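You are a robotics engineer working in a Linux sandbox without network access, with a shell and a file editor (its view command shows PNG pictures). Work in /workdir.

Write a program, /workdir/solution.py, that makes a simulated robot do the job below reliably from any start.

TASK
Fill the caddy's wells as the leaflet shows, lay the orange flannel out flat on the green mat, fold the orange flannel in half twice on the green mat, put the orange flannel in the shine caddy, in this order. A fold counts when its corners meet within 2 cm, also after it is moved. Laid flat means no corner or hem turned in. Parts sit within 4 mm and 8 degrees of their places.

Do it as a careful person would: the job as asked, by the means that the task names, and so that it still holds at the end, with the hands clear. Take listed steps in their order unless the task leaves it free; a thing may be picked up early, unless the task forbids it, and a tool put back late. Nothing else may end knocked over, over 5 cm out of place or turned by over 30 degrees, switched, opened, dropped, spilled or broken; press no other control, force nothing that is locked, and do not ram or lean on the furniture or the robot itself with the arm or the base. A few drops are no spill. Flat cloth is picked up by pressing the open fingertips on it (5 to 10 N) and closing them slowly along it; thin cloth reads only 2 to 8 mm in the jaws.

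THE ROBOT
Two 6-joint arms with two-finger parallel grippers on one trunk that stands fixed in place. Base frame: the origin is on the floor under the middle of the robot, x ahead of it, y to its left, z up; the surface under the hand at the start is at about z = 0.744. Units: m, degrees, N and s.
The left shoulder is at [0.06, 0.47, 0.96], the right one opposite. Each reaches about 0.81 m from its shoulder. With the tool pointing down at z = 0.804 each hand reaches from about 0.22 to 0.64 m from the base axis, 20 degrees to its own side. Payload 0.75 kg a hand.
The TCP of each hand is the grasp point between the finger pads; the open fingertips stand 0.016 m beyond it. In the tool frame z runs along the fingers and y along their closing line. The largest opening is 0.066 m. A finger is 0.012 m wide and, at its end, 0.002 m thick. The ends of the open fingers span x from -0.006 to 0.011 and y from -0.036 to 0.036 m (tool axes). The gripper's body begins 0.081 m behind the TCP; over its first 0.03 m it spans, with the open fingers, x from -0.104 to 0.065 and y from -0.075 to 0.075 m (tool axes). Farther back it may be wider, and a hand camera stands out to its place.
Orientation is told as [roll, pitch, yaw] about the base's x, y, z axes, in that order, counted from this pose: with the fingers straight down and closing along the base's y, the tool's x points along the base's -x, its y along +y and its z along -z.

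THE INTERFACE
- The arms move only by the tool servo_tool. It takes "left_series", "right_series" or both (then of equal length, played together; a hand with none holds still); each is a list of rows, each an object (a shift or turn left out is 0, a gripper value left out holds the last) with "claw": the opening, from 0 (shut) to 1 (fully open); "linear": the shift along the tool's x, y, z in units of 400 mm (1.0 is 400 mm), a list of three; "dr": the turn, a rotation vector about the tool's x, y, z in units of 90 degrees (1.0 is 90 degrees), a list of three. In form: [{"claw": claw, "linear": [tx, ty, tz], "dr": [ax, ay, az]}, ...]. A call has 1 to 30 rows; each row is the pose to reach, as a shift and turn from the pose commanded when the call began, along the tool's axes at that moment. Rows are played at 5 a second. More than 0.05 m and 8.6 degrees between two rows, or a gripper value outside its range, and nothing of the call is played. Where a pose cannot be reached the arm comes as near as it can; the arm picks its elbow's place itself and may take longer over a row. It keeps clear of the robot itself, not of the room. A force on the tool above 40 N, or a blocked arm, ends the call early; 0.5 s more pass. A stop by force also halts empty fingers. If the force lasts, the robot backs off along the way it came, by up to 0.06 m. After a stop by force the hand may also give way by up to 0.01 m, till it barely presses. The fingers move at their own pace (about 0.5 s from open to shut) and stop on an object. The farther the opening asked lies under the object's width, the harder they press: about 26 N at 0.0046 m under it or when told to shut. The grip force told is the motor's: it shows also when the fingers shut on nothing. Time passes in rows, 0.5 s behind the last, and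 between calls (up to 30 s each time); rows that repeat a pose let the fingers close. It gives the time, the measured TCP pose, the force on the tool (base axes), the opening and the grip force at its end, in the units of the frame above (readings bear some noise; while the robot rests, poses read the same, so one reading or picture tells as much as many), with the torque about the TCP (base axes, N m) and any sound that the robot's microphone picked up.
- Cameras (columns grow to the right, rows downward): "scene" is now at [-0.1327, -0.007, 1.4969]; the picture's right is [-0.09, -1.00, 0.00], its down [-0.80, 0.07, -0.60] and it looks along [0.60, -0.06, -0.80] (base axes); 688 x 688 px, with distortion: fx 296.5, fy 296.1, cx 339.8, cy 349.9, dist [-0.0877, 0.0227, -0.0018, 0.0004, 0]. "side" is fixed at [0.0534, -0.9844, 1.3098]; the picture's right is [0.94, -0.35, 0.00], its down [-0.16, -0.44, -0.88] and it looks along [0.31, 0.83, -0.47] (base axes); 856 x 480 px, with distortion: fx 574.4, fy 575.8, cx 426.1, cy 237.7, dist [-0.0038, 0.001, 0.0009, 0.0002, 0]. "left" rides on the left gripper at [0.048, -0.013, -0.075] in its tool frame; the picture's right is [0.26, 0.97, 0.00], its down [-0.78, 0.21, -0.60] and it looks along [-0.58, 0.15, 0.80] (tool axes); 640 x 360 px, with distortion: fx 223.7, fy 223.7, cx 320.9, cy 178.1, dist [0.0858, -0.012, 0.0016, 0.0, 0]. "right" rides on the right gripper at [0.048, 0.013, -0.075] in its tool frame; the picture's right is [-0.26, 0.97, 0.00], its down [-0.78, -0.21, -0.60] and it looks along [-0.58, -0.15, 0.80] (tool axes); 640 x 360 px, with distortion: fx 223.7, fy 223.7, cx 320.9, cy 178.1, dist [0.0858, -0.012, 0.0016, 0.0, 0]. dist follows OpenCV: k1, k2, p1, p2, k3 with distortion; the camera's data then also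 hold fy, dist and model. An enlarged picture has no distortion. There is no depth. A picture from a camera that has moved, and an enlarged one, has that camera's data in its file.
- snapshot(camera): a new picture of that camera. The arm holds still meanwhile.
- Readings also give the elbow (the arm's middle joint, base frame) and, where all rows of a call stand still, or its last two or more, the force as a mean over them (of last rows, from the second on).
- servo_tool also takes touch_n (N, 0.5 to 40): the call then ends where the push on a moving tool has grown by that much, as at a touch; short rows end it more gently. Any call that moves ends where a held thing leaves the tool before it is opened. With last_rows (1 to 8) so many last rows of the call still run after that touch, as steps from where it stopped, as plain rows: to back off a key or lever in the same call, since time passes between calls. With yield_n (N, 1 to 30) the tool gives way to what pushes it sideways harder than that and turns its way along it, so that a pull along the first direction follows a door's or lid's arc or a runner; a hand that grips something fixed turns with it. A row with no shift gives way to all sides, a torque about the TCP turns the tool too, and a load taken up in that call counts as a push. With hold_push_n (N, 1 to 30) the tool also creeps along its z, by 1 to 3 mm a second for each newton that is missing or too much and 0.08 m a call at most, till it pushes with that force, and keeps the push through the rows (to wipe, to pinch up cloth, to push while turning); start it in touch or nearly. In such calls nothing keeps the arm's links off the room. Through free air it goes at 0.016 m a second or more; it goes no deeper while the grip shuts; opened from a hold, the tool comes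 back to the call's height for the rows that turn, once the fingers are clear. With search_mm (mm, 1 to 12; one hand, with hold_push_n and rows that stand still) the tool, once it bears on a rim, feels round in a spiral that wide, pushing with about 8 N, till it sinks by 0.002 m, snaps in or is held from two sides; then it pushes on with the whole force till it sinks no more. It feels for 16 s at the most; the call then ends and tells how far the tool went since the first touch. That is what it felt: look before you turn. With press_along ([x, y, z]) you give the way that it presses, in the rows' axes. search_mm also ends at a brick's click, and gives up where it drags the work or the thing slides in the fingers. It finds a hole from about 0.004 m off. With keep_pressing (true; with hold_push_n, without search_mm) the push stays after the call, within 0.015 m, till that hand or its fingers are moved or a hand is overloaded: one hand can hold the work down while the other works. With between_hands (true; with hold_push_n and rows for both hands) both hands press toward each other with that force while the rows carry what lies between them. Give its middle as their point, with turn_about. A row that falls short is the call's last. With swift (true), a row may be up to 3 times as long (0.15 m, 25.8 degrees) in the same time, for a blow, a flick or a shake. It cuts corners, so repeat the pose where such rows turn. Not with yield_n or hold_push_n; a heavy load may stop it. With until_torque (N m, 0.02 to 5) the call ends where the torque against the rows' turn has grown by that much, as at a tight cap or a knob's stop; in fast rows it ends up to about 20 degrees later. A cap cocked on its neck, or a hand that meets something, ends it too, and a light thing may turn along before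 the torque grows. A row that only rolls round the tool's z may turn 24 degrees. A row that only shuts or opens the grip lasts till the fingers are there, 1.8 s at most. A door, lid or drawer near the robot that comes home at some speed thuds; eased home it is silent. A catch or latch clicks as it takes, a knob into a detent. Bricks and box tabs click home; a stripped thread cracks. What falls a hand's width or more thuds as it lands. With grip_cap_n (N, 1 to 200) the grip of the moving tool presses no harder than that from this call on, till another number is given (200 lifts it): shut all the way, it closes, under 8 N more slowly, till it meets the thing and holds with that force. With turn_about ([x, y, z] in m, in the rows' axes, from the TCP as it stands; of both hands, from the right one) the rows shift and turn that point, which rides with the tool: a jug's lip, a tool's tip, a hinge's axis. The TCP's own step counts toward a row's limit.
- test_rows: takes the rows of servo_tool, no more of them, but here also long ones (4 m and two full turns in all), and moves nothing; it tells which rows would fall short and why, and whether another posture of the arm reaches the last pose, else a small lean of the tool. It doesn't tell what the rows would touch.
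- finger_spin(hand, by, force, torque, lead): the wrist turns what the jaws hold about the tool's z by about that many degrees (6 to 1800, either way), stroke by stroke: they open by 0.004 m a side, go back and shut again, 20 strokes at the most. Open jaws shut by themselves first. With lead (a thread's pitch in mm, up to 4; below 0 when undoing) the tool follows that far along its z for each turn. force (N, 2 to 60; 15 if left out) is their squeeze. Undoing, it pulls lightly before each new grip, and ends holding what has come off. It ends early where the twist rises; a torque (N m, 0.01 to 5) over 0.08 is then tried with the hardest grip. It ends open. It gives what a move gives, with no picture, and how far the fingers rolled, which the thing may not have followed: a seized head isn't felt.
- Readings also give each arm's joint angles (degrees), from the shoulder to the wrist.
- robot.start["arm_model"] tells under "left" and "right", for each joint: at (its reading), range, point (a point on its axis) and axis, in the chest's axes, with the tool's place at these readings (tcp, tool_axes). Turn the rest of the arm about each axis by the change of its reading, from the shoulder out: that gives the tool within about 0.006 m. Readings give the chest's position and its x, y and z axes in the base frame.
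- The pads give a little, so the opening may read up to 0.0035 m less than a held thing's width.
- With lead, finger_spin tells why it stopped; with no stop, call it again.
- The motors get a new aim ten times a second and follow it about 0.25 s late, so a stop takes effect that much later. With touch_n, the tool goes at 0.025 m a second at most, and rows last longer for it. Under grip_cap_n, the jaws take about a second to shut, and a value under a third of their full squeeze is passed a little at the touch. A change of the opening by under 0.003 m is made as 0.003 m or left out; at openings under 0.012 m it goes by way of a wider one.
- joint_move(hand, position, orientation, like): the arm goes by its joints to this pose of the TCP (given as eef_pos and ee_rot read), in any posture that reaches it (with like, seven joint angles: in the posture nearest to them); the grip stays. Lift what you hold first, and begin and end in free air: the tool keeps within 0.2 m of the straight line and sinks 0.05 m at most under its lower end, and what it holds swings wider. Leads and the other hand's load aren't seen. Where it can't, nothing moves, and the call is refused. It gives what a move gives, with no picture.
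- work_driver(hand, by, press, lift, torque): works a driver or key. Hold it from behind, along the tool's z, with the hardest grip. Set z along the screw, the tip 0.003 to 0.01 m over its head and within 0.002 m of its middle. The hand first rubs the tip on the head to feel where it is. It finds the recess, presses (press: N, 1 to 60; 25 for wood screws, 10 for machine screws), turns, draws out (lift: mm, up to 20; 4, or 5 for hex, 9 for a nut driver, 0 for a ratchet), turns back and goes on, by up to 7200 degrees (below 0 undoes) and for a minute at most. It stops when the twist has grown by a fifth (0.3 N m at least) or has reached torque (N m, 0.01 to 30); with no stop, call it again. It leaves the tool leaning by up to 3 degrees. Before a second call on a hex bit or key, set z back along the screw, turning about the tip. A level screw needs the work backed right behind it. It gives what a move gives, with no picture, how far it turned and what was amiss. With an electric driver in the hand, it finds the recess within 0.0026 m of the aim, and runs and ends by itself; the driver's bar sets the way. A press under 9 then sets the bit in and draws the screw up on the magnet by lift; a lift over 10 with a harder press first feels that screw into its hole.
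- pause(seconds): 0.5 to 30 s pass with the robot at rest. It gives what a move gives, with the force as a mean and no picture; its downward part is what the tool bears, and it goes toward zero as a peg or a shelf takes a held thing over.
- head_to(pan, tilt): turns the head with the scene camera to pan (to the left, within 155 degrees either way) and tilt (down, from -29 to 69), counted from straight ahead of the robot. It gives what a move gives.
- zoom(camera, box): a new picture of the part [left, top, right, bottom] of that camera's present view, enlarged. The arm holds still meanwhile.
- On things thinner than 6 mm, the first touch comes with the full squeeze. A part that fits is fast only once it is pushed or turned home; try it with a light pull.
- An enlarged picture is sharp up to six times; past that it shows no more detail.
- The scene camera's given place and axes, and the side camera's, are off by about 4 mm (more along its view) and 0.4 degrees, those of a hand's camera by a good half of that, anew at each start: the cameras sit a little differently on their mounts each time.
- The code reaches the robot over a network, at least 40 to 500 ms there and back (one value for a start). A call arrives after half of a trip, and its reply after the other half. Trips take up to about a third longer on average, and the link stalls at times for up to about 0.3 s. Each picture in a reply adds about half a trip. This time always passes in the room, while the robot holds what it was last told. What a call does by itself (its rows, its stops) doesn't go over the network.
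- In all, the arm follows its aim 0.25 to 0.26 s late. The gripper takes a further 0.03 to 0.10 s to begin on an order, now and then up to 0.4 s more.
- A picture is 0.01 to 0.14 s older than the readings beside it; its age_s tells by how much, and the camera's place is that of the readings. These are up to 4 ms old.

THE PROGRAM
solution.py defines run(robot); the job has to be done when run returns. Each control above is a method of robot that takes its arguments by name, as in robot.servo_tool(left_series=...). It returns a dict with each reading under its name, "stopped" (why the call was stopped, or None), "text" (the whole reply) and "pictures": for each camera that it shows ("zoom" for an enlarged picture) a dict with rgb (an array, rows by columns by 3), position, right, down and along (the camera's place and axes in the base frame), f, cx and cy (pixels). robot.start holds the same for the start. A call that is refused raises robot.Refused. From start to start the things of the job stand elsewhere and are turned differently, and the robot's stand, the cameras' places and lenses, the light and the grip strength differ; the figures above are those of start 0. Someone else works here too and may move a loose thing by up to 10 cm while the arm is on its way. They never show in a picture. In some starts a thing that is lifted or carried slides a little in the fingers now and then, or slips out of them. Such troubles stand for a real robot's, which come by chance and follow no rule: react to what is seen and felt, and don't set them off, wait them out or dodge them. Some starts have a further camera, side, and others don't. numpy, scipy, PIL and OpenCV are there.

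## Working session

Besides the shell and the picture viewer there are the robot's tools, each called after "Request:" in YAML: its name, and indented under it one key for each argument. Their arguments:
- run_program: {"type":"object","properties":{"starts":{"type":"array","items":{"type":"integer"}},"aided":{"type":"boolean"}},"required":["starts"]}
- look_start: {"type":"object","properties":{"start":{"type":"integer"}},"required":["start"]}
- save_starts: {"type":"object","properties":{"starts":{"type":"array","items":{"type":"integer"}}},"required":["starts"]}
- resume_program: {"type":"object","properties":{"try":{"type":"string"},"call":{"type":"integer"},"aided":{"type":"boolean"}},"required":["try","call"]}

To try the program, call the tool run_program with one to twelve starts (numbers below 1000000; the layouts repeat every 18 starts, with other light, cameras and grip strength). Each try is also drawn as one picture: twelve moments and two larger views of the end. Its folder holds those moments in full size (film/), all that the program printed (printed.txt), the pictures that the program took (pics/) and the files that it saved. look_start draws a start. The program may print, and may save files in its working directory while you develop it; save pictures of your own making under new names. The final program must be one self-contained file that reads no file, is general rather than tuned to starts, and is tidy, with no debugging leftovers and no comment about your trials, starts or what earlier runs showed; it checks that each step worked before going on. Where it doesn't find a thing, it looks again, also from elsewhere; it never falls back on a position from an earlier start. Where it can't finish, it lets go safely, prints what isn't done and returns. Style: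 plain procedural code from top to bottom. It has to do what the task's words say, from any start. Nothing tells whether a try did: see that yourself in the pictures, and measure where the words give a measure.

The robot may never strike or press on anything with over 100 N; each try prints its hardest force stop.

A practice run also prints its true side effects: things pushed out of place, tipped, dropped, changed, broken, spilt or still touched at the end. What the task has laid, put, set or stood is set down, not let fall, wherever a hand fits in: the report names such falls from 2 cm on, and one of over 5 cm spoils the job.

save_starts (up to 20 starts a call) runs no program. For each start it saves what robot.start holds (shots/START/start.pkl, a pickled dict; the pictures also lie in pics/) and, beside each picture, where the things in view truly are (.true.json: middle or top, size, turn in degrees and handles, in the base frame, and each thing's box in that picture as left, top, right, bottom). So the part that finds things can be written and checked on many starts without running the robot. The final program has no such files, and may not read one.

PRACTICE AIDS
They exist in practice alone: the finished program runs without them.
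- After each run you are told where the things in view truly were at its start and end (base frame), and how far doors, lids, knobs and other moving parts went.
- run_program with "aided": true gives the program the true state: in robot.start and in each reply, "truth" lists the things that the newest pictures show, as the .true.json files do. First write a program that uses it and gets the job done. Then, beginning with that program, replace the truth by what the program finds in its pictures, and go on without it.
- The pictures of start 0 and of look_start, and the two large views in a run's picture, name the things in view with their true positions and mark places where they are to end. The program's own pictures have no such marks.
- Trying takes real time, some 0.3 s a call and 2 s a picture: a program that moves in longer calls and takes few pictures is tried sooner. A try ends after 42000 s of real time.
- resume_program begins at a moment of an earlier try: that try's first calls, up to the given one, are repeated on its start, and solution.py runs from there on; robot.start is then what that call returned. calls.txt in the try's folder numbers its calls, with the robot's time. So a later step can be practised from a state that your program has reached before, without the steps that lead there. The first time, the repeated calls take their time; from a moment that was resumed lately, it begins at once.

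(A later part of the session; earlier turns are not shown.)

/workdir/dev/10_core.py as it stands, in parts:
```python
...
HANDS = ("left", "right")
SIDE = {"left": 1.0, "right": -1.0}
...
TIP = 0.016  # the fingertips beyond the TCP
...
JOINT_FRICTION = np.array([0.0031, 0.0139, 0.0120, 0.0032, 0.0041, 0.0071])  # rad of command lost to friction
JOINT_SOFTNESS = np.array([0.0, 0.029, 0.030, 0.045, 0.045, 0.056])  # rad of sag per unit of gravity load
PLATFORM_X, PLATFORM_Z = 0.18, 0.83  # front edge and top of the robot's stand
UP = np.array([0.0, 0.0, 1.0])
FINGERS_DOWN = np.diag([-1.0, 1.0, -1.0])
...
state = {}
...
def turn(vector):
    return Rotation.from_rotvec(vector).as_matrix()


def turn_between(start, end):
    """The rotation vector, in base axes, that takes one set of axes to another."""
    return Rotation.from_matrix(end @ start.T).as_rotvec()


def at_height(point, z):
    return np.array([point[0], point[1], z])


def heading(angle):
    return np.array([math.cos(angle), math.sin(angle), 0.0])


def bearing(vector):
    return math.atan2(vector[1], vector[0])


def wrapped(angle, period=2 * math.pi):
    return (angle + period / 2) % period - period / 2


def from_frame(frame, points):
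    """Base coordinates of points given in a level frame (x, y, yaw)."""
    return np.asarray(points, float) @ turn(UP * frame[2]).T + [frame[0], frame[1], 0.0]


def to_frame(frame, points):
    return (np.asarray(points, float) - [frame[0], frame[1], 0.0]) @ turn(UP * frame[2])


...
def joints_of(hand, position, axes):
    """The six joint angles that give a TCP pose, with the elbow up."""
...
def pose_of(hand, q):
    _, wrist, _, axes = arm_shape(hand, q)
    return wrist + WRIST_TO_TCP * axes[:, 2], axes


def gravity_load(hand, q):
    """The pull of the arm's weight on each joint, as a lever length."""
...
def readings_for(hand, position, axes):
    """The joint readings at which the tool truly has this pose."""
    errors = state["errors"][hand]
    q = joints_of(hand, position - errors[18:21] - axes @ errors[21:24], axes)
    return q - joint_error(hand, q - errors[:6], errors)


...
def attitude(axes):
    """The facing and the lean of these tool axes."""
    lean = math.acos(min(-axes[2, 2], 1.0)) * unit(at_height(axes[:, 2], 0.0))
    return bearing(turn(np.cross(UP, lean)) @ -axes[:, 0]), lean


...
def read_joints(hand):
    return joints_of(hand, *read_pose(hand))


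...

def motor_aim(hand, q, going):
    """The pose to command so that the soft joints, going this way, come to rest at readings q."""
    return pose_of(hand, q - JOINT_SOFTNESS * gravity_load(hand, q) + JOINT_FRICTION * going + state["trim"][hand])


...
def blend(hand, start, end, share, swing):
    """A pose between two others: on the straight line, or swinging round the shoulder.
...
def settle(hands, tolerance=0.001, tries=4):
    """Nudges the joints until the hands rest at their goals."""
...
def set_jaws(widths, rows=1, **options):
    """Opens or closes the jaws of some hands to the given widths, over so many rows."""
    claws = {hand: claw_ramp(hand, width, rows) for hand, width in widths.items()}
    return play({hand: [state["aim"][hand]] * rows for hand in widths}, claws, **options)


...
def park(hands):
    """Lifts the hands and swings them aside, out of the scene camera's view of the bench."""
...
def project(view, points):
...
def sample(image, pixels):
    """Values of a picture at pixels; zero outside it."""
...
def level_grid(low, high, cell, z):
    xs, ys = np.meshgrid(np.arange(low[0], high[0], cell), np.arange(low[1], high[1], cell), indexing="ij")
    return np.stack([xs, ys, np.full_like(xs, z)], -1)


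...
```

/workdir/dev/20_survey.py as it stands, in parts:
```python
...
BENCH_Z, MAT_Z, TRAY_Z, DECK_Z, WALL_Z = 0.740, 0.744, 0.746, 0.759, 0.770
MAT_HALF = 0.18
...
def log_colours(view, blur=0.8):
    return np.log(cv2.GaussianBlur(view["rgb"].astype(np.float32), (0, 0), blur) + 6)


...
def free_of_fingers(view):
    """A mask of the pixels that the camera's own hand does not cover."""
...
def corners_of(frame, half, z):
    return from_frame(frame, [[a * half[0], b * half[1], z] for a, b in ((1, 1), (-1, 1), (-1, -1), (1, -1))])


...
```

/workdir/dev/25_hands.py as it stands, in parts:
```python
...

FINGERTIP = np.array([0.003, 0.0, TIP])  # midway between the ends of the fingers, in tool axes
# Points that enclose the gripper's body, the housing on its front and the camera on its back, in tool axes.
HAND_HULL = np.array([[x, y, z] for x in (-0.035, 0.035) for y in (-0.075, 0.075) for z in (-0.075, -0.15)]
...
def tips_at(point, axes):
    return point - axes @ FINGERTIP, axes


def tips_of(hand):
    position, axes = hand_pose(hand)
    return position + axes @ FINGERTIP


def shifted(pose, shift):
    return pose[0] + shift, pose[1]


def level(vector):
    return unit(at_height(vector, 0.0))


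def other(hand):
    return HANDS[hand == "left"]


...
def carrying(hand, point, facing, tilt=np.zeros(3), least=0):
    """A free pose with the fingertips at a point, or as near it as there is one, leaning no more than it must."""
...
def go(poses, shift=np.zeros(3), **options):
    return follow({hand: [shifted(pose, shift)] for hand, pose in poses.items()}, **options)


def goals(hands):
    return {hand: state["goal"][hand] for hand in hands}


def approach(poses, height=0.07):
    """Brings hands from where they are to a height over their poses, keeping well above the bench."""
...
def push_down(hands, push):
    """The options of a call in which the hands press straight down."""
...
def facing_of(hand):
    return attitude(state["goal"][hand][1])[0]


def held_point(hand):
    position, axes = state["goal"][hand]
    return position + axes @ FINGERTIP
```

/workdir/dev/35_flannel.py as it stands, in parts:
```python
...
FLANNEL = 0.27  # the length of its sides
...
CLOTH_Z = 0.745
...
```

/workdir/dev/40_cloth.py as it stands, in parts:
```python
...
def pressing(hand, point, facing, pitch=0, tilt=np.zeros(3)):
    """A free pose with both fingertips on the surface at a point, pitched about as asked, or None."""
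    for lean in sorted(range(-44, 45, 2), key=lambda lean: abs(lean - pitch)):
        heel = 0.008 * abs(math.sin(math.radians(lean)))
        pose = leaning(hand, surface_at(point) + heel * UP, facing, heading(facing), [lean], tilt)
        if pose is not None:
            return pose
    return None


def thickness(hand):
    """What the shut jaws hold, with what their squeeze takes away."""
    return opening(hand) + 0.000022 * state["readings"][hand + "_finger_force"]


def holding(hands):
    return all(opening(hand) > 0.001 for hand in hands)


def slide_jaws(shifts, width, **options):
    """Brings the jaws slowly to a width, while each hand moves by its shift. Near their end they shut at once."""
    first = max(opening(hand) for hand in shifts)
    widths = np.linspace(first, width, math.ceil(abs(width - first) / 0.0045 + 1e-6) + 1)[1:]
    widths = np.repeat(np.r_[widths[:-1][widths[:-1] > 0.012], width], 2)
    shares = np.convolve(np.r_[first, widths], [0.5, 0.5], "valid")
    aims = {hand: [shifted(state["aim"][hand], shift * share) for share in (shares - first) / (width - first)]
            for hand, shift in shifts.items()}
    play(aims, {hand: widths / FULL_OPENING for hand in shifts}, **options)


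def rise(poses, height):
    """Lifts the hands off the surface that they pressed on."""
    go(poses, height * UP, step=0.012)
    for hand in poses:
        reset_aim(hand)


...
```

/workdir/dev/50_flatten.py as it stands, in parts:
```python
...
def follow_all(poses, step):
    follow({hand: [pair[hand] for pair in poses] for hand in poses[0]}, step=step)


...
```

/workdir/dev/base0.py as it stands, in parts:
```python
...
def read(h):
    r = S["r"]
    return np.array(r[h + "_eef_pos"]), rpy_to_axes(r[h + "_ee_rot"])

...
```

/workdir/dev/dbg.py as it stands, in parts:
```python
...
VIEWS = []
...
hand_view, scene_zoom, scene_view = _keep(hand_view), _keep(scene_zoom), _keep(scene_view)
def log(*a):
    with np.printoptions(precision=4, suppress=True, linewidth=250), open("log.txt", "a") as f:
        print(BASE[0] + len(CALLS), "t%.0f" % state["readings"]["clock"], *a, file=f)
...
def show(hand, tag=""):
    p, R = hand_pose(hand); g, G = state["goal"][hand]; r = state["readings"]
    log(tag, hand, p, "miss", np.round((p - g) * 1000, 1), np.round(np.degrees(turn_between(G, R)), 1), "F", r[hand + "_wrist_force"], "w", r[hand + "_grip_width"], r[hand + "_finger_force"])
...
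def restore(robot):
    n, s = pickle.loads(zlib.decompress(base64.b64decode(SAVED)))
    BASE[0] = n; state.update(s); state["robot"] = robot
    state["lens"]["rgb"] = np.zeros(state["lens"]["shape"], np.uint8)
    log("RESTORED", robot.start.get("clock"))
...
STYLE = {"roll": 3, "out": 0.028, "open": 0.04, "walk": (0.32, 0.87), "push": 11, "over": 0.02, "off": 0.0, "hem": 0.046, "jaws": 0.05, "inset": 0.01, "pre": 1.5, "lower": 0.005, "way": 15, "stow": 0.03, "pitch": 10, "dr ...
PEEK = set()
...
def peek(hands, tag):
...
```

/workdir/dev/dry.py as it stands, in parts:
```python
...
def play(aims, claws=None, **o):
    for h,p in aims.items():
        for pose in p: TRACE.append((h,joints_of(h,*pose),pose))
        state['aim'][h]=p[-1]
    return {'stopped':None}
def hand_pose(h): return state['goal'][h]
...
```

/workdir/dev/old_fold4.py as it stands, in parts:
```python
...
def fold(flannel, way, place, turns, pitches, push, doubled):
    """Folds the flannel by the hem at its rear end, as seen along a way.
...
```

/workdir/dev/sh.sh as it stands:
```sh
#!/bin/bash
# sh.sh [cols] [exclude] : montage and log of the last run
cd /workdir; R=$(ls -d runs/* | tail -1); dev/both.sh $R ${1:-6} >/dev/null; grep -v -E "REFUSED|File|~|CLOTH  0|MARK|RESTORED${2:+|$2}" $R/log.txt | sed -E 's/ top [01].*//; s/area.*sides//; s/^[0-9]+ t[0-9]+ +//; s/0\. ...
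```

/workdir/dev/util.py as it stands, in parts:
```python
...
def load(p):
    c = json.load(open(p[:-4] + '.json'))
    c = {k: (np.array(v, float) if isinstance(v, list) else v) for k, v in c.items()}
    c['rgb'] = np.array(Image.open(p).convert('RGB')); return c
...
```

View /workdir/pics/m.png

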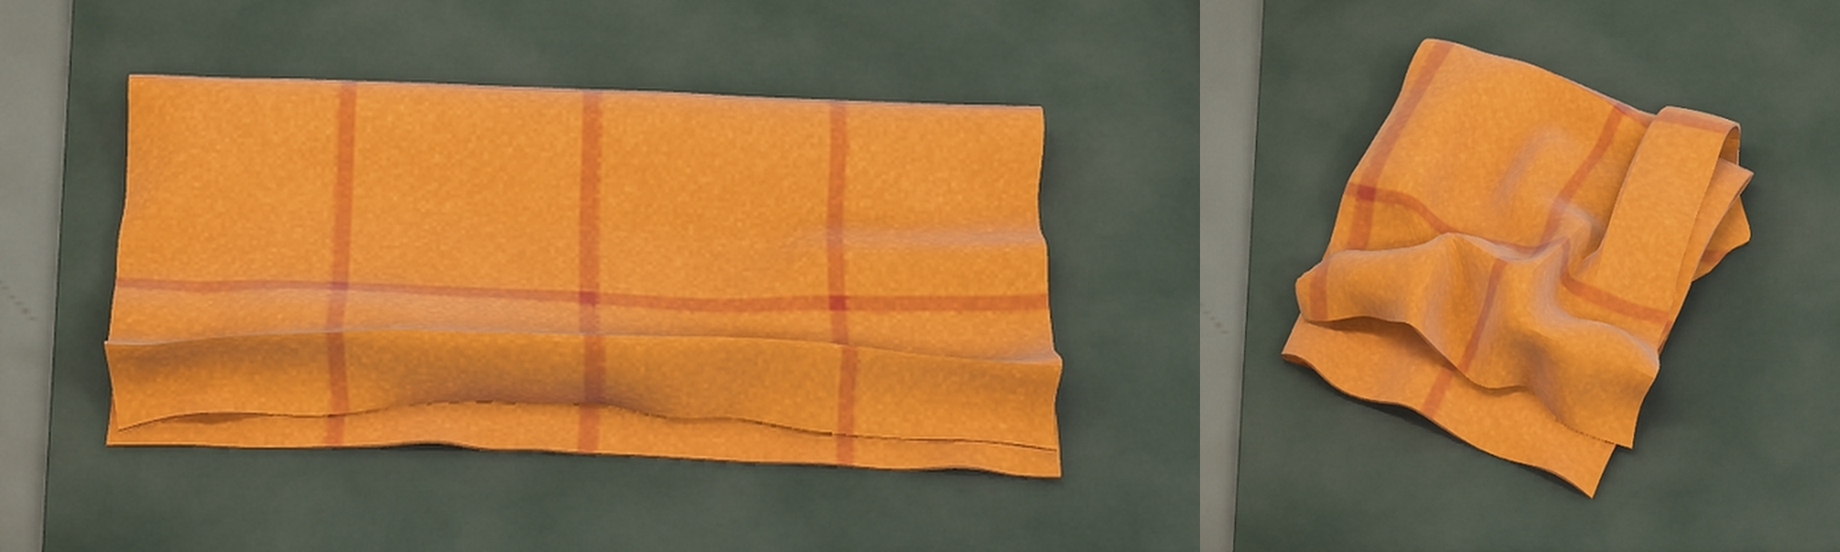

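```bash
cd /workdir
sed -n '/^def sight_lines/,$p' dev/10_core.py; cp dev/60_fold.py dev/old_fold5.py; cat dev/both.sh dev/peeks.py dev/dry.py
```

```text
def sight_lines(view, pixels):
    matrix = np.array([[view["f"], 0, view["cx"]], [0, view.get("fy", view["f"]), view["cy"]], [0, 0, 1]])
    flat = cv2.undistortPoints(np.array(pixels, float).reshape(-1, 1, 2), matrix,
                               np.array(view.get("dist", np.zeros(5)), float))[:, 0]
    return np.c_[flat, np.ones(len(flat))] @ camera_axes(view).T


def on_level(view, pixels, z):
    """Where the lines of sight through pixels meet a level plane."""
    lines = sight_lines(view, pixels)
    return view["position"] + lines * ((z - view["position"][2]) / lines[:, 2])[:, None]


def sample(image, pixels):
    """Values of a picture at pixels; zero outside it."""
    shape = pixels.shape[:-1]
    flat = pixels.reshape(-1, 2).astype(np.float32)
    grid = np.resize(flat, (-(-max(len(flat), 1) // 1024), 1024, 2))
    values = cv2.remap(image, grid, None, cv2.INTER_LINEAR)
    return values.reshape((-1,) + image.shape[2:])[:len(flat)].reshape(shape + image.shape[2:])


def level_grid(low, high, cell, z):
    xs, ys = np.meshgrid(np.arange(low[0], high[0], cell), np.arange(low[1], high[1], cell), indexing="ij")
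    return np.stack([xs, ys, np.full_like(xs, z)], -1)


def corrected_scene(view, errors):
    return placed(view, view["position"] + errors[:3], turn(errors[3:6]) @ camera_axes(view))


def scene_view():
    view = command("snapshot", camera="scene")["pictures"]["scene"]
    state["lens"] = view
    return corrected_scene(view, state["scene errors"])


def scene_zoom(points):
    """An enlarged picture from the scene camera that holds these points."""
    pixels = project(corrected_scene(state["lens"], state["scene errors"]), points)
    size = np.array(state["lens"]["rgb"].shape[1::-1], float)
    half = min(max(np.ptp(pixels, axis=0).max() / 2, size[0] / 12), size.min() / 2)
    middle = np.clip((pixels.min(0) + pixels.max(0)) / 2, half, size - half)
    view = command("zoom", camera="scene", box=np.r_[middle - half, middle + half].tolist())["pictures"]["zoom"]
    return corrected_scene(view, state["scene errors"])


def corrected_hand(view, errors):
    position, axes = true_pose(view["hand"], view["joints"], errors)
    mount, mount_axes = state["mount"][view["hand"]]
    mount, mount_axes = mount + errors[24:27], turn(errors[27:30]) @ mount_axes
    return dict(placed(view, position + axes @ mount, axes @ mount_axes), mount=(mount, mount_axes),
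                tool=(position, axes))


def in_tool_frame(view):
    return placed(view, *view["mount"])


def hand_view(hand, box=None):
    """A picture from a hand's camera, or an enlarged part of it."""
    if box is None:
        view = command("snapshot", camera=hand)["pictures"][hand]
    else:
        view = command("zoom", camera=hand, box=[float(v) for v in box])["pictures"]["zoom"]
    mount, mount_axes = state["mount"][hand]
    axes = Rotation.from_matrix(camera_axes(view) @ mount_axes.T).as_matrix()
    view = dict(view, hand=hand, opening=opening(hand), joints=joints_of(hand, view["position"] - axes @ mount, axes))
    return corrected_hand(view, state["errors"][hand])


def begin(robot):
    state.update(robot=robot, readings=robot.start, lens=robot.start["pictures"]["scene"], goal={}, going={}, aim={},
                 mount={}, errors={hand: np.zeros(30) for hand in HANDS}, trim={hand: np.zeros(6) for hand in HANDS})
    state["scene errors"] = np.zeros(6)
    for hand in HANDS:
        view, (position, axes) = robot.start["pictures"][hand], read_pose(hand)
        state["mount"][hand] = (axes.T @ (view["position"] - position),
                                Rotation.from_matrix(axes.T @ camera_axes(view)).as_matrix())
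        take_stock(hand)
        reset_aim(hand)

#!/bin/bash
# both.sh run : looks on top, hand snaps below
cd /workdir; r=${1:-$(ls -d runs/* | tail -1)}
python3 dev/peeks.py ${2:-7} $((1680/${2:-7})) look $r; cp pics/m.png pics/m1.png; python3 dev/peeks.py 7 240 "s " $r; python3 -c "
from PIL import Image; import numpy as np
a,b=[np.array(Image.open('pics/'+n)) for n in ('m1.png','m.png')]; w=min(a.shape[1],b.shape[1]); Image.fromarray(np.vstack([a[:,:w],b[:,:w]])).save('pics/m.png')"; cut -c1-220 $r/log.txt | grep -v MARK | sed -E 's/ top 0.*//'
# peeks.py cols width tags(comma) run:from-to ... : montage of tagged views
exec(open('dev/load.py').read())
cols,w,tags=int(sys.argv[1]),int(sys.argv[2]),sys.argv[3].split(','); ims=[]
for a in sys.argv[4:]:
    run,_,rng=a.partition(':'); lo,hi=map(int,rng.split('-')) if rng else (0,1e9)
    calls,views,st=load_run(run)
    for v in views:
        n=int(os.path.basename(v['file']).split('_')[0])
        if lo<=n<=hi and v.get('tag','').startswith(tuple(tags)):
            im=v['rgb']; h=int(w*im.shape[0]/im.shape[1]); im=cv2.resize(im,(w,h),interpolation=cv2.INTER_AREA)
            cv2.putText(im,'%d:%d %s'%(num(run),n,v['tag']),(2,12),0,.42,(255,255,0),1,cv2.LINE_AA); ims.append(im)
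rows=[ims[i:i+cols] for i in range(0,len(ims),cols)]; out=[]
for r in rows:
    h=max(i.shape[0] for i in r); row=np.zeros((h,w*cols,3),np.uint8)
    for j,i in enumerate(r): row[:i.shape[0],j*w:j*w+w]=i
    out.append(row)
saveim('pics/m.png',np.vstack(out))
# kinematic dry run of the folds and the stow on all mats
exec(open('/workdir/dev/load.py').read())
exec([l for l in open('/workdir/dev/dbg.py') if l.startswith('STYLE')][0])
def log(*a): pass
def peek(*a): pass
def show(*a): pass
TRACE=[]
def play(aims, claws=None, **o):
    for h,p in aims.items():
        for pose in p: TRACE.append((h,joints_of(h,*pose),pose))
        state['aim'][h]=p[-1]
    return {'stopped':None}
def hand_pose(h): return state['goal'][h]
def opening(h): return 0.004
def reset_aim(h): pass
def take_stock(h): pass
_carrying=carrying; SHORT=[]
def carrying(hand, point, *a, **k):
    p=_carrying(hand, point, *a, **k); SHORT.append(np.linalg.norm(p[0]+p[1]@FINGERTIP-point)); return p
_fb=follow_both; CLASH=[]
def follow_both(poses, step):
    CLASH.extend(not apart(p) for p in poses); _fb(poses, step)
def setup(n, seed=0):
    t=truth_of(n); m=t['green mat']['top']; rng=np.random.default_rng(seed)
    state.update(mat=np.array([m[0],m[1],0.0]),caddy=np.array([m[0]-.01,m[1]-.325,0.0]),errors={h:np.r_[rng.normal(0,.03,6)*(seed>0),np.zeros(24)] for h in HANDS},trim={h:np.zeros(6) for h in HANDS},going={h:np.zeros(6) for h in HANDS},goal={},aim={},slant={h:0. for h in HANDS})
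    for h in HANDS:
        f=math.radians(35)*SIDE[h]; state['goal'][h]=state['aim'][h]=(at_height(SHOULDER[h]+.27*heading(f),1.06),tool_axes(f))
def report(tag):
    out=''
    for h in HANDS:
        q=np.degrees([x[1] for x in TRACE if x[0]==h])
        if len(q): out+=' %s q2<%3.0f q4 %4.0f..%3.0f q5 %3.0f..%3.0f q6 %4.0f..%3.0f j%3.0f'%(h[0],q[:,1].max(),q[:,3].min(),q[:,3].max(),q[:,4].min(),q[:,4].max(),q[:,5].min(),q[:,5].max(),np.abs(np.diff(q,axis=0)).max())
    print(tag,out,'short %.0f'%(1000*max(SHORT,default=0)),'clash',sum(CLASH)); TRACE.clear(); SHORT.clear(); CLASH.clear()
def rect(end,way,w,d=.135): return from_frame((end[0],end[1],way),[[d,w/2,CLOTH_Z],[0,w/2,CLOTH_Z],[0,-w/2,CLOTH_Z],[d,-w/2,CLOTH_Z]])
def free_corners(place,width): return {h:from_frame(place,[0,SIDE[h]*width/2,CLOTH_Z]) for h in HANDS}
_pr=pressing; PIT=[]
def pressing(hand,point,facing,pitch=0):
    p=_pr(hand,point,facing,pitch); PIT.append(None if p is None else round(np.degrees(attitude(p[1])[1])@heading(facing))); return p
if __name__=='__main__':
  for k,f in enumerate((first_fold,second_fold)):
    for n in (0,1,3,6,11,5,14,16):
        setup(n,int(sys.argv[1])); w=work_place()
        box=[rect(w-[.135,0,0],0,.27,.27),rect(fold_place(.38,-.05*SIDE[far_hand()],0,.27),0,.27)][k]
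        try: f({'box':box}); park(HANDS)
        except Exception as e: print('ERR',repr(e))
        report('%s %2d %s'%(f.__name__[:1],n,PIT)); PIT.clear()
```

```bash
cd /workdir && cp dev/_state.py dev/_dbl12.py && cat > dev/60_fold.py <<'E'


# ---------------------------------------------------------------- folding

RIDGE_WIDTH = 0.044
STRIPE_GAP = 0.075


def far_hand():
    """The hand that takes the far end of the second fold: the one on whose side the mat lies."""
    return "left" if state["mat"][1] > 0 else "right"


def second_way():
    """The direction in which the flannel lies from its second fold."""
    return -SIDE[far_hand()] * math.radians(50)


def fold_place(x, y, way, width):
    """The point nearest to x and y where the middle of a fold can lie, with the cloth on the mat in a direction from it."""
    cloth = corners_of(np.r_[FLANNEL / 4 * heading(way - state["mat"][2])[:2], way - state["mat"][2]], (FLANNEL / 4, width / 2), 0.0)
    local = np.clip(to_frame(state["mat"], [x, y, 0.0]), 0.012 - MAT_HALF - cloth.min(0), MAT_HALF - 0.012 - cloth.max(0))
    return from_frame(state["mat"], at_height(local, MAT_Z))


def tilted(hand, point, facing, lean, tilt):
    """A pose with a lean and as much of a further tilt as leaves the wrist bent."""
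    for share in np.linspace(1, 0, 11):
        pose = carrying(hand, point, facing, lean + share * tilt)
        joints = np.degrees(readings_for(hand, *pose))
        if abs(joints[3]) < 80 and joints[4] > 18 and abs(joints[5]) < 150:
            break
    return pose


def lay_doubled(end, way):
    """Lifts the ridge that both hands hold till the flannel hangs doubled, and lays it down with the fold at end.

    The hands come toward the robot and tip the hanging halves backward, so that no hem gets turned under."""
    middle, line = (held_point("left") + held_point("right")) / 2, held_point("left") - held_point("right")
    span, first = np.linalg.norm(line[:2]), bearing(line)
    grips = {hand: attitude(turn(-UP * first) @ state["goal"][hand][1]) for hand in HANDS}
    ahead, last = heading(way), way + math.pi / 2

    def poses_at(point, across, tilt):
        return {hand: tilted(hand, point + SIDE[hand] * span / 2 * heading(across), across + facing,
                             turn(UP * across) @ np.degrees(lean), tilt * heading(across - math.pi / 2))
                for hand, (facing, lean) in grips.items()}

    drag, tilt = STYLE["drag"], STYLE["tilt"]
    start = end + (0.18 + drag) * ahead + 0.155 * UP
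    follow_all([poses_at(at_height(middle + share * (start - middle), start[2]), first + share * wrapped(last - first),
                         share * tilt) for share in np.linspace(0, 1, 5)], 0.02)
    peek(HANDS, "hang")
    follow_all([poses_at(end + short * ahead + height * UP, last, tilt) for short, height in
                ((0.1 + drag, 0.11), (0.04 + drag, 0.06), (drag, 0.03), (0.0, 0.012))], 0.016)
    peek(HANDS, "laid")
    held = holding(HANDS)
    set_jaws({hand: 0.02 for hand in HANDS}, 3)
    poses = goals(HANDS)
    follow_all([{hand: shifted(poses[hand], -back * ahead + up * UP) for hand in HANDS}
                for back, up in ((0.022, 0.012), (0.03, 0.09))], 0.012)
    return held


def beside_jaws(hand):
    """How far to the left of a lowered hand's fingertips the nearest stripe and the hem lie, on each side."""
    view = hand_view(hand)
    frame = np.r_[tips_of(hand)[:2], attitude(hand_pose(hand)[1])[0]]
    pixels = project(view, from_frame(frame, level_grid((-0.02, -0.15), (0.02, 0.1502), 0.0005, CLOTH_Z)))
    red, green, blue = np.moveaxis(sample(log_colours(view, 0.6), pixels), -1, 0)
    seen = sample(free_of_fingers(view), pixels) > 0.99
    cloth = seen & (red - blue > 0.7)
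    redness = ((red - green - 0.39 * (red - blue)) * cloth).sum(0) / np.maximum(cloth.sum(0), 1)
    redness = (gaussian_filter1d(redness, 4) - gaussian_filter1d(redness, 14)) * (cloth.sum(0) > 8)
    across = np.linspace(-0.15, 0.15, len(redness))
    stripes = [across[(redness * (np.abs(across - side * 0.058) < 0.03)).argmax()] for side in (1, -1)]
    hems = across[cloth.sum(0) > 8][[-1, 0]]
    return np.array(stripes), hems
E
cat > dev/e29.py <<'E'

def report(hands, tag):
    out = {}
    for hand in hands:
        s, h = beside_jaws(hand); VIEWS[-1][1]["tag"] = "s " + tag + " " + hand; r = state["readings"]; out[hand] = s
        p, R = hand_pose(hand)
        log(tag, hand[0], "miss", np.round((p - state["goal"][hand][0]) * 1000, 1), "roll %.1f" % math.degrees(R[2, 1]), "stripes", s * 1000, "d %.1f" % (s.mean() * 1000), "G %.1f" % (150 - 1000 * (s[0] - s[1])), "hems", np.round((h - s) * 1000), "t %.1f" % (1000 * thickness(hand)))
    return out

def press_close(poses, width, push, tag):
    go(poses, 0.008 * UP, step=0.01, jaws=width)
    settle(poses, 0.0007, 3)
    go(poses, 0.0 * UP, step=0.004)
    play({hand: [state["aim"][hand]] * 3 for hand in poses}, **push_down(poses, push))
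    report(poses, tag + "press")
    slide_jaws({hand: np.zeros(3) for hand in poses}, 0.0, **push_down(poses, push))
    set_jaws({hand: 0.0 for hand in poses})
    return report(poses, tag + "shut")

def exact_pinch(poses, push, tries):
    go(poses, 0.025 * UP, step=0.02, jaws=RIDGE_WIDTH)
    found = press_close(poses, RIDGE_WIDTH, push, "0")
    for k in range(tries):
        at = {hand: tips_of(hand) for hand in poses}
        poses = {hand: tips_at(at_height(at[hand], held_point(hand)[2]) + found[hand].mean() * heading(facing_of(hand) + math.pi / 2), pose[1]) for hand, pose in poses.items()}
        rise({hand: tips_at(at_height(at[hand], held_point(hand)[2]), pose[1]) for hand, pose in poses.items()}, 0.008)
        set_jaws({hand: 0.024 for hand in poses}, 2)
        report(poses, "%dopen" % (k + 1))
        found = press_close(poses, 0.024, push, str(k + 1))
    rise({hand: tips_at(at_height(tips_of(hand), held_point(hand)[2]), pose[1]) for hand, pose in poses.items()}, 0.02)
    log("thick", [thickness(h) for h in HANDS])

def first_fold(flannel, tries):
    box = flannel["box"]
    ends = {"left": (box[0] + box[1]) / 2, "right": (box[2] + box[3]) / 2}
    across = level(ends["left"] - ends["right"])
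    poses = {hand: pressing(hand, ends[hand] - 0.022 * SIDE[hand] * across, bearing(-SIDE[hand] * across), 10) for hand in HANDS}
    approach(poses)
    way = state["mat"][2]
    exact_pinch(poses, 10.0, tries)
    return lay_doubled(fold_place(0.33, 0.05 * SIDE[far_hand()], way, FLANNEL), way)

def second_fold(flannel, tries):
    box, far, near = flannel["box"], far_hand(), other(far_hand())
    closed, hems = (box[1] + box[2]) / 2, (box[0] + box[3]) / 2
    ahead = level(hems - closed)
    poses = {far: pressing(far, hems - 0.02 * ahead, bearing(ahead)), near: pressing(near, closed + 0.02 * ahead, bearing(ahead), 34)}
    approach({far: poses[far], near: shifted(poses[near], -0.03 * ahead)})
    exact_pinch(poses, 11.0, tries)
    return lay_doubled(fold_place(0.35, 0.05 * SIDE[far], second_way(), FLANNEL / 2), second_way())

@guarded
def run(robot):
    restore(robot)
    f, c = seen("look")
    PEEK.update(["hang", "laid"])
    assert first_fold(f, 1); park(HANDS)
    f, c = seen("look fold1")
    assert second_fold(f, 1); park(HANDS)
    f, c = seen("look fold2")
E
cat dev/build.sh; dev/build.sh dev/_flat12.py dev/e29.py
```

```text
#!/bin/bash
# build.sh exp.py -> dev build with logging; build.sh -> final
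cd /workdir
if [ -n "$1" ]; then cat dev/[1-8][0-9]_*.py dev/dbg.py "$@" > solution.py; else cat dev/[1-9][0-9]_*.py > solution.py; fi
python3 -m py_compile solution.py && wc -l solution.py; date
2021 solution.py
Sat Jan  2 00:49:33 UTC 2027
```

Request:
resume_program:
  try: "034_start12"
  call: 388
  aided: true

```text
start 12: the program ran to its end; ended at 816 s after 90 calls; force stops 1, the hardest at 40 N; side effects: none; picture: runs/055_start12/film.png
truly, at the start (base frame, m): wax tin middle [0.24, 0.217, 0.753], turned 143.0 degrees; dauber middle [0.265, 0.424, 0.779], turned 169.0 degrees; cream jar middle [0.317, 0.267, 0.764], turned -90.0 degrees; edge dye bottle middle [0.333, 0.174, 0.777], turned -100.0 degrees; orange flannel middle [0.496, 0.279, 0.756], its own corners [[0.525, 0.268, 0.741], [0.498, 0.177, 0.741], [0.547, 0.194, 0.744], [0.43, 0.31, 0.741]], 29% lying open; green mat top [0.395, -0.085, 0.744], turned -90.0 degrees; caddy top [0.425, -0.41, 0.746], turned -90.0 degrees; steel shank middle [0.33, 0.523, 0.76], turned 0.0 degrees; heel dowel middle [0.423, 0.525, 0.769], turned 0.0 degrees; heel dowel middle [0.468, 0.525, 0.769], turned 0.0 degrees; cork filler middle [0.397, 0.586, 0.76], turned 0.0 degrees; rubber top piece middle [0.294, 0.585, 0.762], turned 0.0 degrees
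truly, at the end (base frame, m): wax tin middle [0.28, -0.327, 0.759], turned 19.0 degrees; dauber middle [0.28, -0.39, 0.785], turned 131.0 degrees; cream jar middle [0.279, -0.447, 0.77], turned 111.0 degrees; edge dye bottle middle [0.279, -0.505, 0.783], turned 118.0 degrees; orange flannel middle [0.435, -0.018, 0.763], its own corners [[0.463, -0.029, 0.745], [0.491, -0.053, 0.745], [0.455, -0.066, 0.745], [0.437, -0.038, 0.745]], 21% lying open; green mat top [0.395, -0.085, 0.744], turned -90.0 degrees; caddy top [0.424, -0.41, 0.746], turned -90.0 degrees; rubber top piece middle [0.294, 0.585, 0.762], turned 0.0 degrees; dark heel lift middle [0.294, 0.673, 0.761], turned 0.0 degrees; dark heel lift middle [0.394, 0.673, 0.761], turned 0.0 degrees; cork filler middle [0.397, 0.586, 0.76], turned 0.0 degrees; steel shank middle [0.33, 0.523, 0.76], turned 0.0 degrees; parts board middle [0.395, 0.665, 0.756], turned -90.0 degrees; heel dowel middle [0.423, 0.525, 0.769], turned 0.0 degrees; leather sole middle [0.395, 0.773, 0.768], turned 0.0 degrees; heel dowel middle [0.468, 0.525, 0.769], turned 0.0 degrees
```

```bash
cd /workdir && dev/sh.sh 7 " laid"
```

```text
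CLOTH look [272. 273. 277. 273.] gaps [1. 3. 1. 0.] .98 [[.233, .078, .747], [.505, .074, .746], [.502, -.201, .747], [.227, -.193, .745]]
PAIRS [271. 272. 275. 275. 385. 388.]
0press l miss [ 6.1 -4.9 3.1] roll .6 stripes [ 72. -76.5] d -2.2 G 1.5 hems [ 53. -41.] t 42.5
0press r miss [4.7 3.3 3. ] roll -.6 stripes [ 79. -73.] d 3.0 G -2.0 hems [ 33. -63.] t 43.9
0shut l miss [ 6.8 -7.3 3. ] roll 1.0 stripes [ 55. -60.] d -2.5 G 35.0 hems [ 55. -55.] t 9.9
0shut r miss [7.4 7.6 3.1] roll -1.2 stripes [ 56. -63.] d -3.5 G 31.0 hems [ 59. -61.] t 2.6
1open l miss [ 2. -0. -4.5] roll -.0 stripes [ 62.5 -66. ] d -1.7 G 21.5 hems [ 55. -54.] t 24.1
1open r miss [ .2 -1. -4.1] roll .5 stripes [ 63. -71.5] d -4.2 G 15.5 hems [ 55. -62.] t 24.0
1press l miss [-.4 -.2 3. ] roll .2 stripes [ 64. -6.5] d 1.8 G 25.5 hems [ 55. -57.] t 24.1
1press r miss [4.1 2.7 3. ] roll -.7 stripes [ 68.5 -67. ] d .8 G 14.5 hems [ 47. -59.] t 24.1
1shut l miss [ 2.4 -2. 2.7] roll .6 stripes [ 49.5 -56. ] d -3.2 G 44.5 hems [ 53. -60.] t 2.8
1shut r miss [7.2 5.3 3. ] roll -1.1 stripes [ 56.5 -64. ] d -3.7 G 29.5 hems [ 59. -62.] t 3.2
thick [.0027605999999999998, .0026814]
CLOTH hang .14 [[.573, .086, .78], [.582, .072, .797], [.572, -.183, .779], [.566, -.184, .775]]
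CLOTH look fold1 [278. 133. 267. 138.] gaps [5. 1. 0. 3.] .5 [[.456, .087, .748], [.447, .073, .75], [.456, -.186, .749], [.454, -.188, .748]]
PAIRS [ 3. 17. 259. 261. 273. 275.]
0press r miss [4.6 4.3 4.6] roll 1.1 stripes [ 79. -79.] d .0 G -8.0 hems [ 34. -70.] t 44.0
0press l miss [ 6. -7. 1.2] roll -1.2 stripes [ 87.5 -73. ] d 7.3 G -1.5 hems [62. -8.] t 44.0
0shut r miss [ 4.3 1.2 4.6] roll 2.3 stripes [ 59. -65.] d -3.0 G 26.0 hems [ 49. -69.] t 3.4
0shut l miss [ 14.4 -12.6 .4] roll -2.5 stripes [ 57.5 -67. ] d -4.7 G 25.5 hems [ 84. -16.] t 3.9
1open r miss [1. 1.7 1.8] roll .1 stripes [ 61. -77.] d -8.0 G 12.0 hems [ 51. -66.] t 23.6
1open l miss [ 3.4 2. -6.9] roll .7 stripes [ 69. -75.5] d -3.2 G 5.5 hems [ 81. -16.] t 24.1
1press r miss [4.5 5.1 4.6] roll 1.1 stripes [ 63. -78.] d -7.5 G 9.0 hems [ 45. -70.] t 23.6
1press l miss [ 4.3 -7.8 1. ] roll -1.4 stripes [ 81. -71.5] d 4.8 G -2.5 hems [ 69. -10.] t 24.5
STOPPED servo_tool stopped in row 5 (right hand): the held thing left the tool; the commanded pose is now the measured one
1shut r miss [ .5 -.2 .5] roll 1.8 stripes [ 53.5 -69.5] d -8.0 G 27.0 hems [ 46. -76.] t 3.1
1shut l miss [ 0. -.1 -.1] roll -2.2 stripes [ 82. -72.] d 5.0 G -4.0 hems [68. -3.] t 2.6
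thick [.0026304, .0031303999999999998]
CLOTH hang .11 [[.482, -.009, .777], [.46, -.001, .782], [.487, -.036, .785], [.486, -.037, .783]]
STOPPED servo_tool stopped in row 14 (right hand): the force on the tool passed its limit at 40 N (the readings are from after the stop); the commanded pose is now the m
CLOTH look fold2 [ 79. 124. 174. 149.] gaps [ 8. 11. 22. 1.] .21 [[.463, -.029, .745], [.491, -.053, .745], [.455, -.066, .745], [.437, -.038, .745]]
PAIRS [28. 33. 37. 38. 38. 56.]
```

View /workdir/pics/m.png

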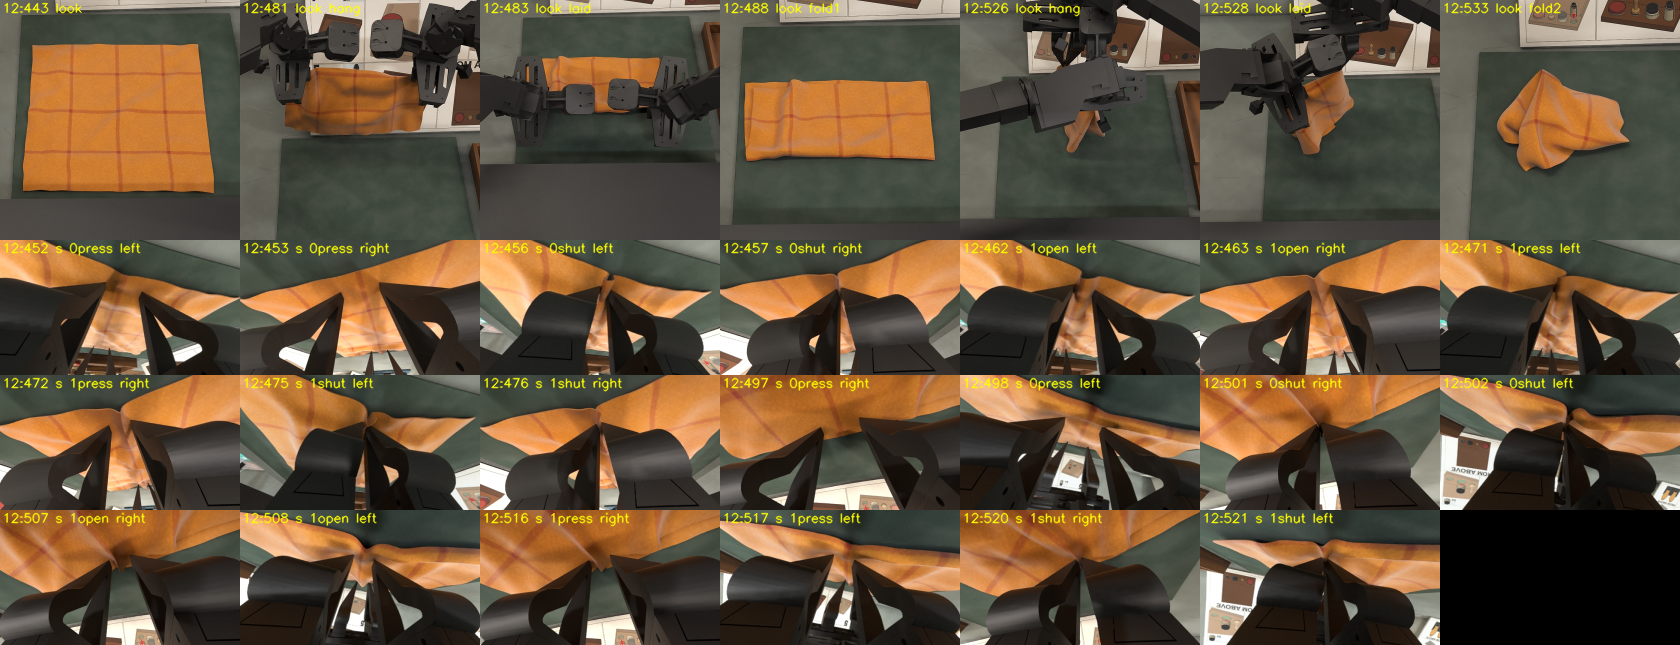

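```bash
cd /workdir && cat dev/load.py | head -40; cat > dev/t40.py <<'E'
exec(open('/workdir/dev/load.py').read())
def jac(hand,q):
    p,R=pose_of(hand,q); J=[]
    for k in range(6):
        d=np.zeros(6); d[k]=1e-5; p2,R2=pose_of(hand,q+d); J.append(np.r_[p2-p,turn_between(R,R2)]/1e-5)
    return np.array(J).T
def rows_of(run):
    calls=pickle.load(open(run+'/log.pkl','rb'))[0]; aim={}; out=[]
    for name,a,r in calls:
        if name=='joint_move':
            aim[a['hand']]=(np.array(a['position']),Rotation.from_euler('xyz',a['orientation'],degrees=True).as_matrix()@FINGERS_DOWN)
        if name=='servo_tool':
            for h in HANDS:
                if h+'_series' in a and aim.get(h) is not None:
                    row=a[h+'_series'][-1]; p,R=aim[h]
                    aim[h]=(p+R@np.array(row['linear'])*.4, R@turn(np.array(row['dr'])*math.pi/2))
                    if r.get('stopped') or 'hold_push_n' in a or 'out of reach' in r['text']: aim[h]=None; continue
                    state['readings']=r; q=read_joints(h)
                    out.append((h,q,joints_of(h,*aim[h])-q,jac(h,q).T@np.r_[r[h+'_wrist_force'],r[h+'_ft_torque']],gravity_load(h,q)))
    return out
for run in sys.argv[1:]:
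  rows=rows_of(run)
  for h in HANDS:
    d,t,g=[np.array([r[k] for r in rows if r[0]==h]) for k in (2,3,4)]
    s=''
    for k in range(6):
        A=np.c_[d[:,k],g[:,k],np.ones(len(d))]; c=np.linalg.lstsq(A,t[:,k],rcond=None)[0]
        s+=' | K%6.1f g%5.2f c%5.2f res %.2f/%.2f'%(*c,np.std(A@c-t[:,k]),np.std(t[:,k]))
    print(run[5:],h[0],len(d),s)
E
python3 dev/t40.py runs/034_start12 runs/033_start1 runs/033_start9
```

```text
import glob, pickle, json, os, sys
for _f in sorted(glob.glob('/workdir/dev/[1-8][0-9]_*.py')): exec(compile(open(_f).read(), _f, 'exec'))
from PIL import Image
np.set_printoptions(precision=4, suppress=True, linewidth=220)
def saveim(p, a): Image.fromarray(np.clip(a, 0, 255).astype(np.uint8)).save(p)
def load_run(run):
    """calls, views (with rgb, 'call', 'file'), state"""
    calls, views, st = pickle.load(open(run + '/log.pkl', 'rb'))
    fs = [f for f in sorted(glob.glob(run + '/pics/*.png'), key=lambda f: int(os.path.basename(f).split('_')[0])) if not os.path.basename(f).startswith('000')]
    out = []; fs = fs[len(fs) - len(views):]
    for (k, v), f in zip(views, fs):
        v = dict(v); v['rgb'] = np.array(Image.open(f).convert('RGB')); v['call'] = k; v['file'] = f; v.pop('colours', None); out.append(v)
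    assert len(fs) == len(views), (len(fs), len(views))
    return calls, out, st
def truth_of(start):
    return {t['name']: t for t in json.load(open(f'/workdir/shots/{start % 18}/pics/000_scene.true.json'))['things']}
def num(run): return int(run.rstrip('/').split('start')[-1])
def tool_view(v):
    return placed(v, v['mount'][0], v['mount'][1])
def replay_aims(calls):
    """commanded pose per hand after each call (valid while no stops)"""
    aim={}; out=[]
    for name,args,rep in calls:
        if name=='joint_move':
            aim[args['hand']]=(np.array(args['position']),Rotation.from_euler('xyz',args['orientation'],degrees=True).as_matrix()@FINGERS_DOWN)
        if name=='servo_tool':
            for h in HANDS:
                if h+'_series' in args and h in aim:
                    r=args[h+'_series'][-1]; p,R=aim[h]
                    aim[h]=(p+R@np.array(r.get('linear',[0,0,0]))*.4, R@turn(np.array(r.get('dr',[0,0,0]))*math.pi/2))
                    if rep['stopped'] or 'hold_push_n' in args: aim.pop(h)
        out.append(dict(aim))
    return out
def rep_pose(rep,h):
    return np.array(rep[h+'_eef_pos']),Rotation.from_euler('xyz',rep[h+'_ee_rot'],degrees=True).as_matrix()@FINGERS_DOWN
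def jac(h,q):
    p,R=pose_of(h,q); J=np.zeros((6,6))
    for i in range(6):
        p2,R2=pose_of(h,q+np.eye(6)[i]*1e-5); J[:3,i]=(p2-p)/1e-5; J[3:,i]=turn_between(R,R2)/1e-5
    return J
034_start12 l 39  | K -66.5 g 0.00 c-0.01 res 0.35/0.58 | K -38.2 g-0.21 c-0.70 res 1.57/1.65 | K-251.9 g-8.64 c-0.14 res 1.11/2.92 | K -39.0 g-2.34 c-0.13 res 0.18/0.25 | K  12.1 g-32.41 c 1.06 res 1.98/2.03 | K -13.5 g-8.79 c 0.02 res 0.06/0.10
034_start12 r 33  | K -71.0 g 0.00 c 0.03 res 0.30/0.51 | K -72.1 g 1.17 c-1.94 res 1.74/2.05 | K-237.8 g-9.88 c 0.13 res 0.96/2.73 | K -43.7 g-2.79 c 0.13 res 0.17/0.26 | K  -6.6 g-43.72 c 1.21 res 1.83/1.89 | K -13.7 g 3.01 c 0.02 res 0.06/0.10
033_start1 l 85  | K -79.1 g 0.00 c-0.04 res 0.41/0.70 | K -55.1 g-0.07 c-0.78 res 1.24/1.41 | K-178.4 g-2.85 c-0.95 res 1.30/2.08 | K -36.9 g-2.53 c-0.02 res 0.16/0.28 | K  -5.5 g 8.97 c-0.21 res 1.43/1.48 | K  -9.9 g-1.59 c-0.00 res 0.06/0.08
033_start1 r 110  | K -65.4 g 0.00 c 0.05 res 0.38/0.61 | K -58.5 g 0.62 c-1.05 res 1.41/1.57 | K-213.8 g-4.17 c-0.64 res 1.47/2.66 | K -27.2 g-3.05 c 0.11 res 0.18/0.25 | K -16.8 g15.73 c-0.43 res 1.68/1.77 | K  -8.5 g-1.77 c-0.00 res 0.05/0.07
033_start9 l 94  | K -46.7 g 0.00 c-0.00 res 0.28/0.42 | K -77.6 g 0.41 c-1.28 res 1.24/1.44 | K-172.7 g-8.00 c 0.14 res 1.31/2.17 | K -13.7 g-3.80 c 0.00 res 0.17/0.20 | K   7.1 g-0.48 c 0.00 res 1.27/1.27 | K  -7.8 g-2.08 c-0.01 res 0.06/0.08
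033_start9 r 111  | K -52.0 g-0.00 c 0.00 res 0.41/0.53 | K -41.3 g 0.70 c-0.95 res 1.34/1.45 | K-165.5 g 1.23 c-1.81 res 1.65/2.56 | K  -2.4 g 0.05 c 0.02 res 0.19/0.20 | K  47.1 g19.53 c-0.69 res 1.69/1.75 | K  -8.6 g 2.61 c 0.00 res 0.07/0.09
```

```bash
cd /workdir && python3 - <<'E'
import re
s=open('dev/10_core.py').read()
s=s.replace('''PLATFORM_X, PLATFORM_Z =''','''JOINT_STIFFNESS = np.array([50.0, 300.0, 250.0, 12.0, 42.0, 12.0])  # N m for each rad
FINGERTIP = np.array([0.003, 0.0, TIP])  # midway between the ends of the fingers, in tool axes
PLATFORM_X, PLATFORM_Z =''')
s=s.replace('''def motor_aim(hand, q, going):
    """The pose to command so that the soft joints, going this way, come to rest at readings q."""
    return pose_of(hand, q - JOINT_SOFTNESS * gravity_load(hand, q) + JOINT_FRICTION * going + state["trim"][hand])
''','''def give(hand, q):
    """How far each joint gives way for each newton that pushes the fingertips up."""
    heights = [(position + axes @ FINGERTIP)[2] for position, axes in (pose_of(hand, q + step) for step in 1e-5 * np.eye(7, 6))]
    return (np.array(heights[:6]) - heights[6]) / 1e-5 / JOINT_STIFFNESS


def motor_aim(hand, q, going):
    """The pose to command so that the soft joints, going this way, come to rest at readings q."""
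    aim = q - JOINT_SOFTNESS * gravity_load(hand, q) + JOINT_FRICTION * going + state["trim"][hand]
    return pose_of(hand, aim - state["push"][hand] * give(hand, q) if state["push"][hand] else aim)
''')
s=s.replace('''    state["scene errors"] = np.zeros(6)
''','''    state["scene errors"], state["push"] = np.zeros(6), {hand: 0.0 for hand in HANDS}
''')
open('dev/10_core.py','w').write(s)
s=open('dev/25_hands.py').read()
s=s.replace('''FINGERTIP = np.array([0.003, 0.0, TIP])  # midway between the ends of the fingers, in tool axes
''','')
open('dev/25_hands.py','w').write(s)
s=open('dev/dbg.py').read()
s=s.replace('''BASE[0] = n; state.update(s);''','''BASE[0] = n; state["push"] = {h: 0.0 for h in HANDS}; state.update(s);''')
open('dev/dbg.py','w').write(s)
s=open('dev/40_cloth.py').read()
s=s.replace('''        heel = 0.008 * abs(math.sin(math.radians(lean)))
''','''        heel = 0.0035 + 0.003 * abs(math.sin(math.radians(lean)))
''')
s=s.replace('''def slide_jaws(''','''def bear_down(hands, push):
    """Has the motors press the fingertips straight down with a force, where they stand."""
    aims = {}
    for hand in hands:
        q, first = readings_for(hand, *state["goal"][hand]), state["aim"][hand]
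        state["push"][hand], state["going"][hand] = push, np.array([0.0, push > 0, 0.0, 0.0, 0.0, 0.0])
        aims[hand] = [blend(hand, first, motor_aim(hand, q, state["going"][hand]), share, False) for share in (0.25, 0.5, 0.75, 1.0)]
    play(aims)


def slide_jaws(''')
open('dev/40_cloth.py','w').write(s)
s=open('dev/e29.py').read()
s=s.replace('''    go(poses, 0.0 * UP, step=0.004)
    play({hand: [state["aim"][hand]] * 3 for hand in poses}, **push_down(poses, push))
''','''    go(poses, 0.0 * UP, step=0.004)
    for h in poses: show(h, "touch")
    bear_down(poses, push)
''').replace(''', 0.0, **push_down(poses, push))''',''', 0.0)''')
s=s.replace('''    rise({hand: tips_at(at_height(tips_of(hand), held_point(hand)[2]), pose[1]) for hand, pose in poses.items()}, 0.02)
''','''    bear_down(poses, 0.0)
    go(poses, 0.02 * UP, step=0.01)
''').replace('"t %.1f" % (1000 * thickness(hand)))','"t %.1f" % (1000 * thickness(hand)), r[hand + "_wrist_force"])').replace('(f, 1)','(f, 0)').replace("poses, 10.0, tries","poses, 8.0, tries").replace("poses, 11.0, tries","poses, 10.0, tries")
open('dev/e29.py','w').write(s)
E
dev/build.sh dev/_flat12.py dev/e29.py
```

```text
2041 solution.py
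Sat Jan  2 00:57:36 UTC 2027
```

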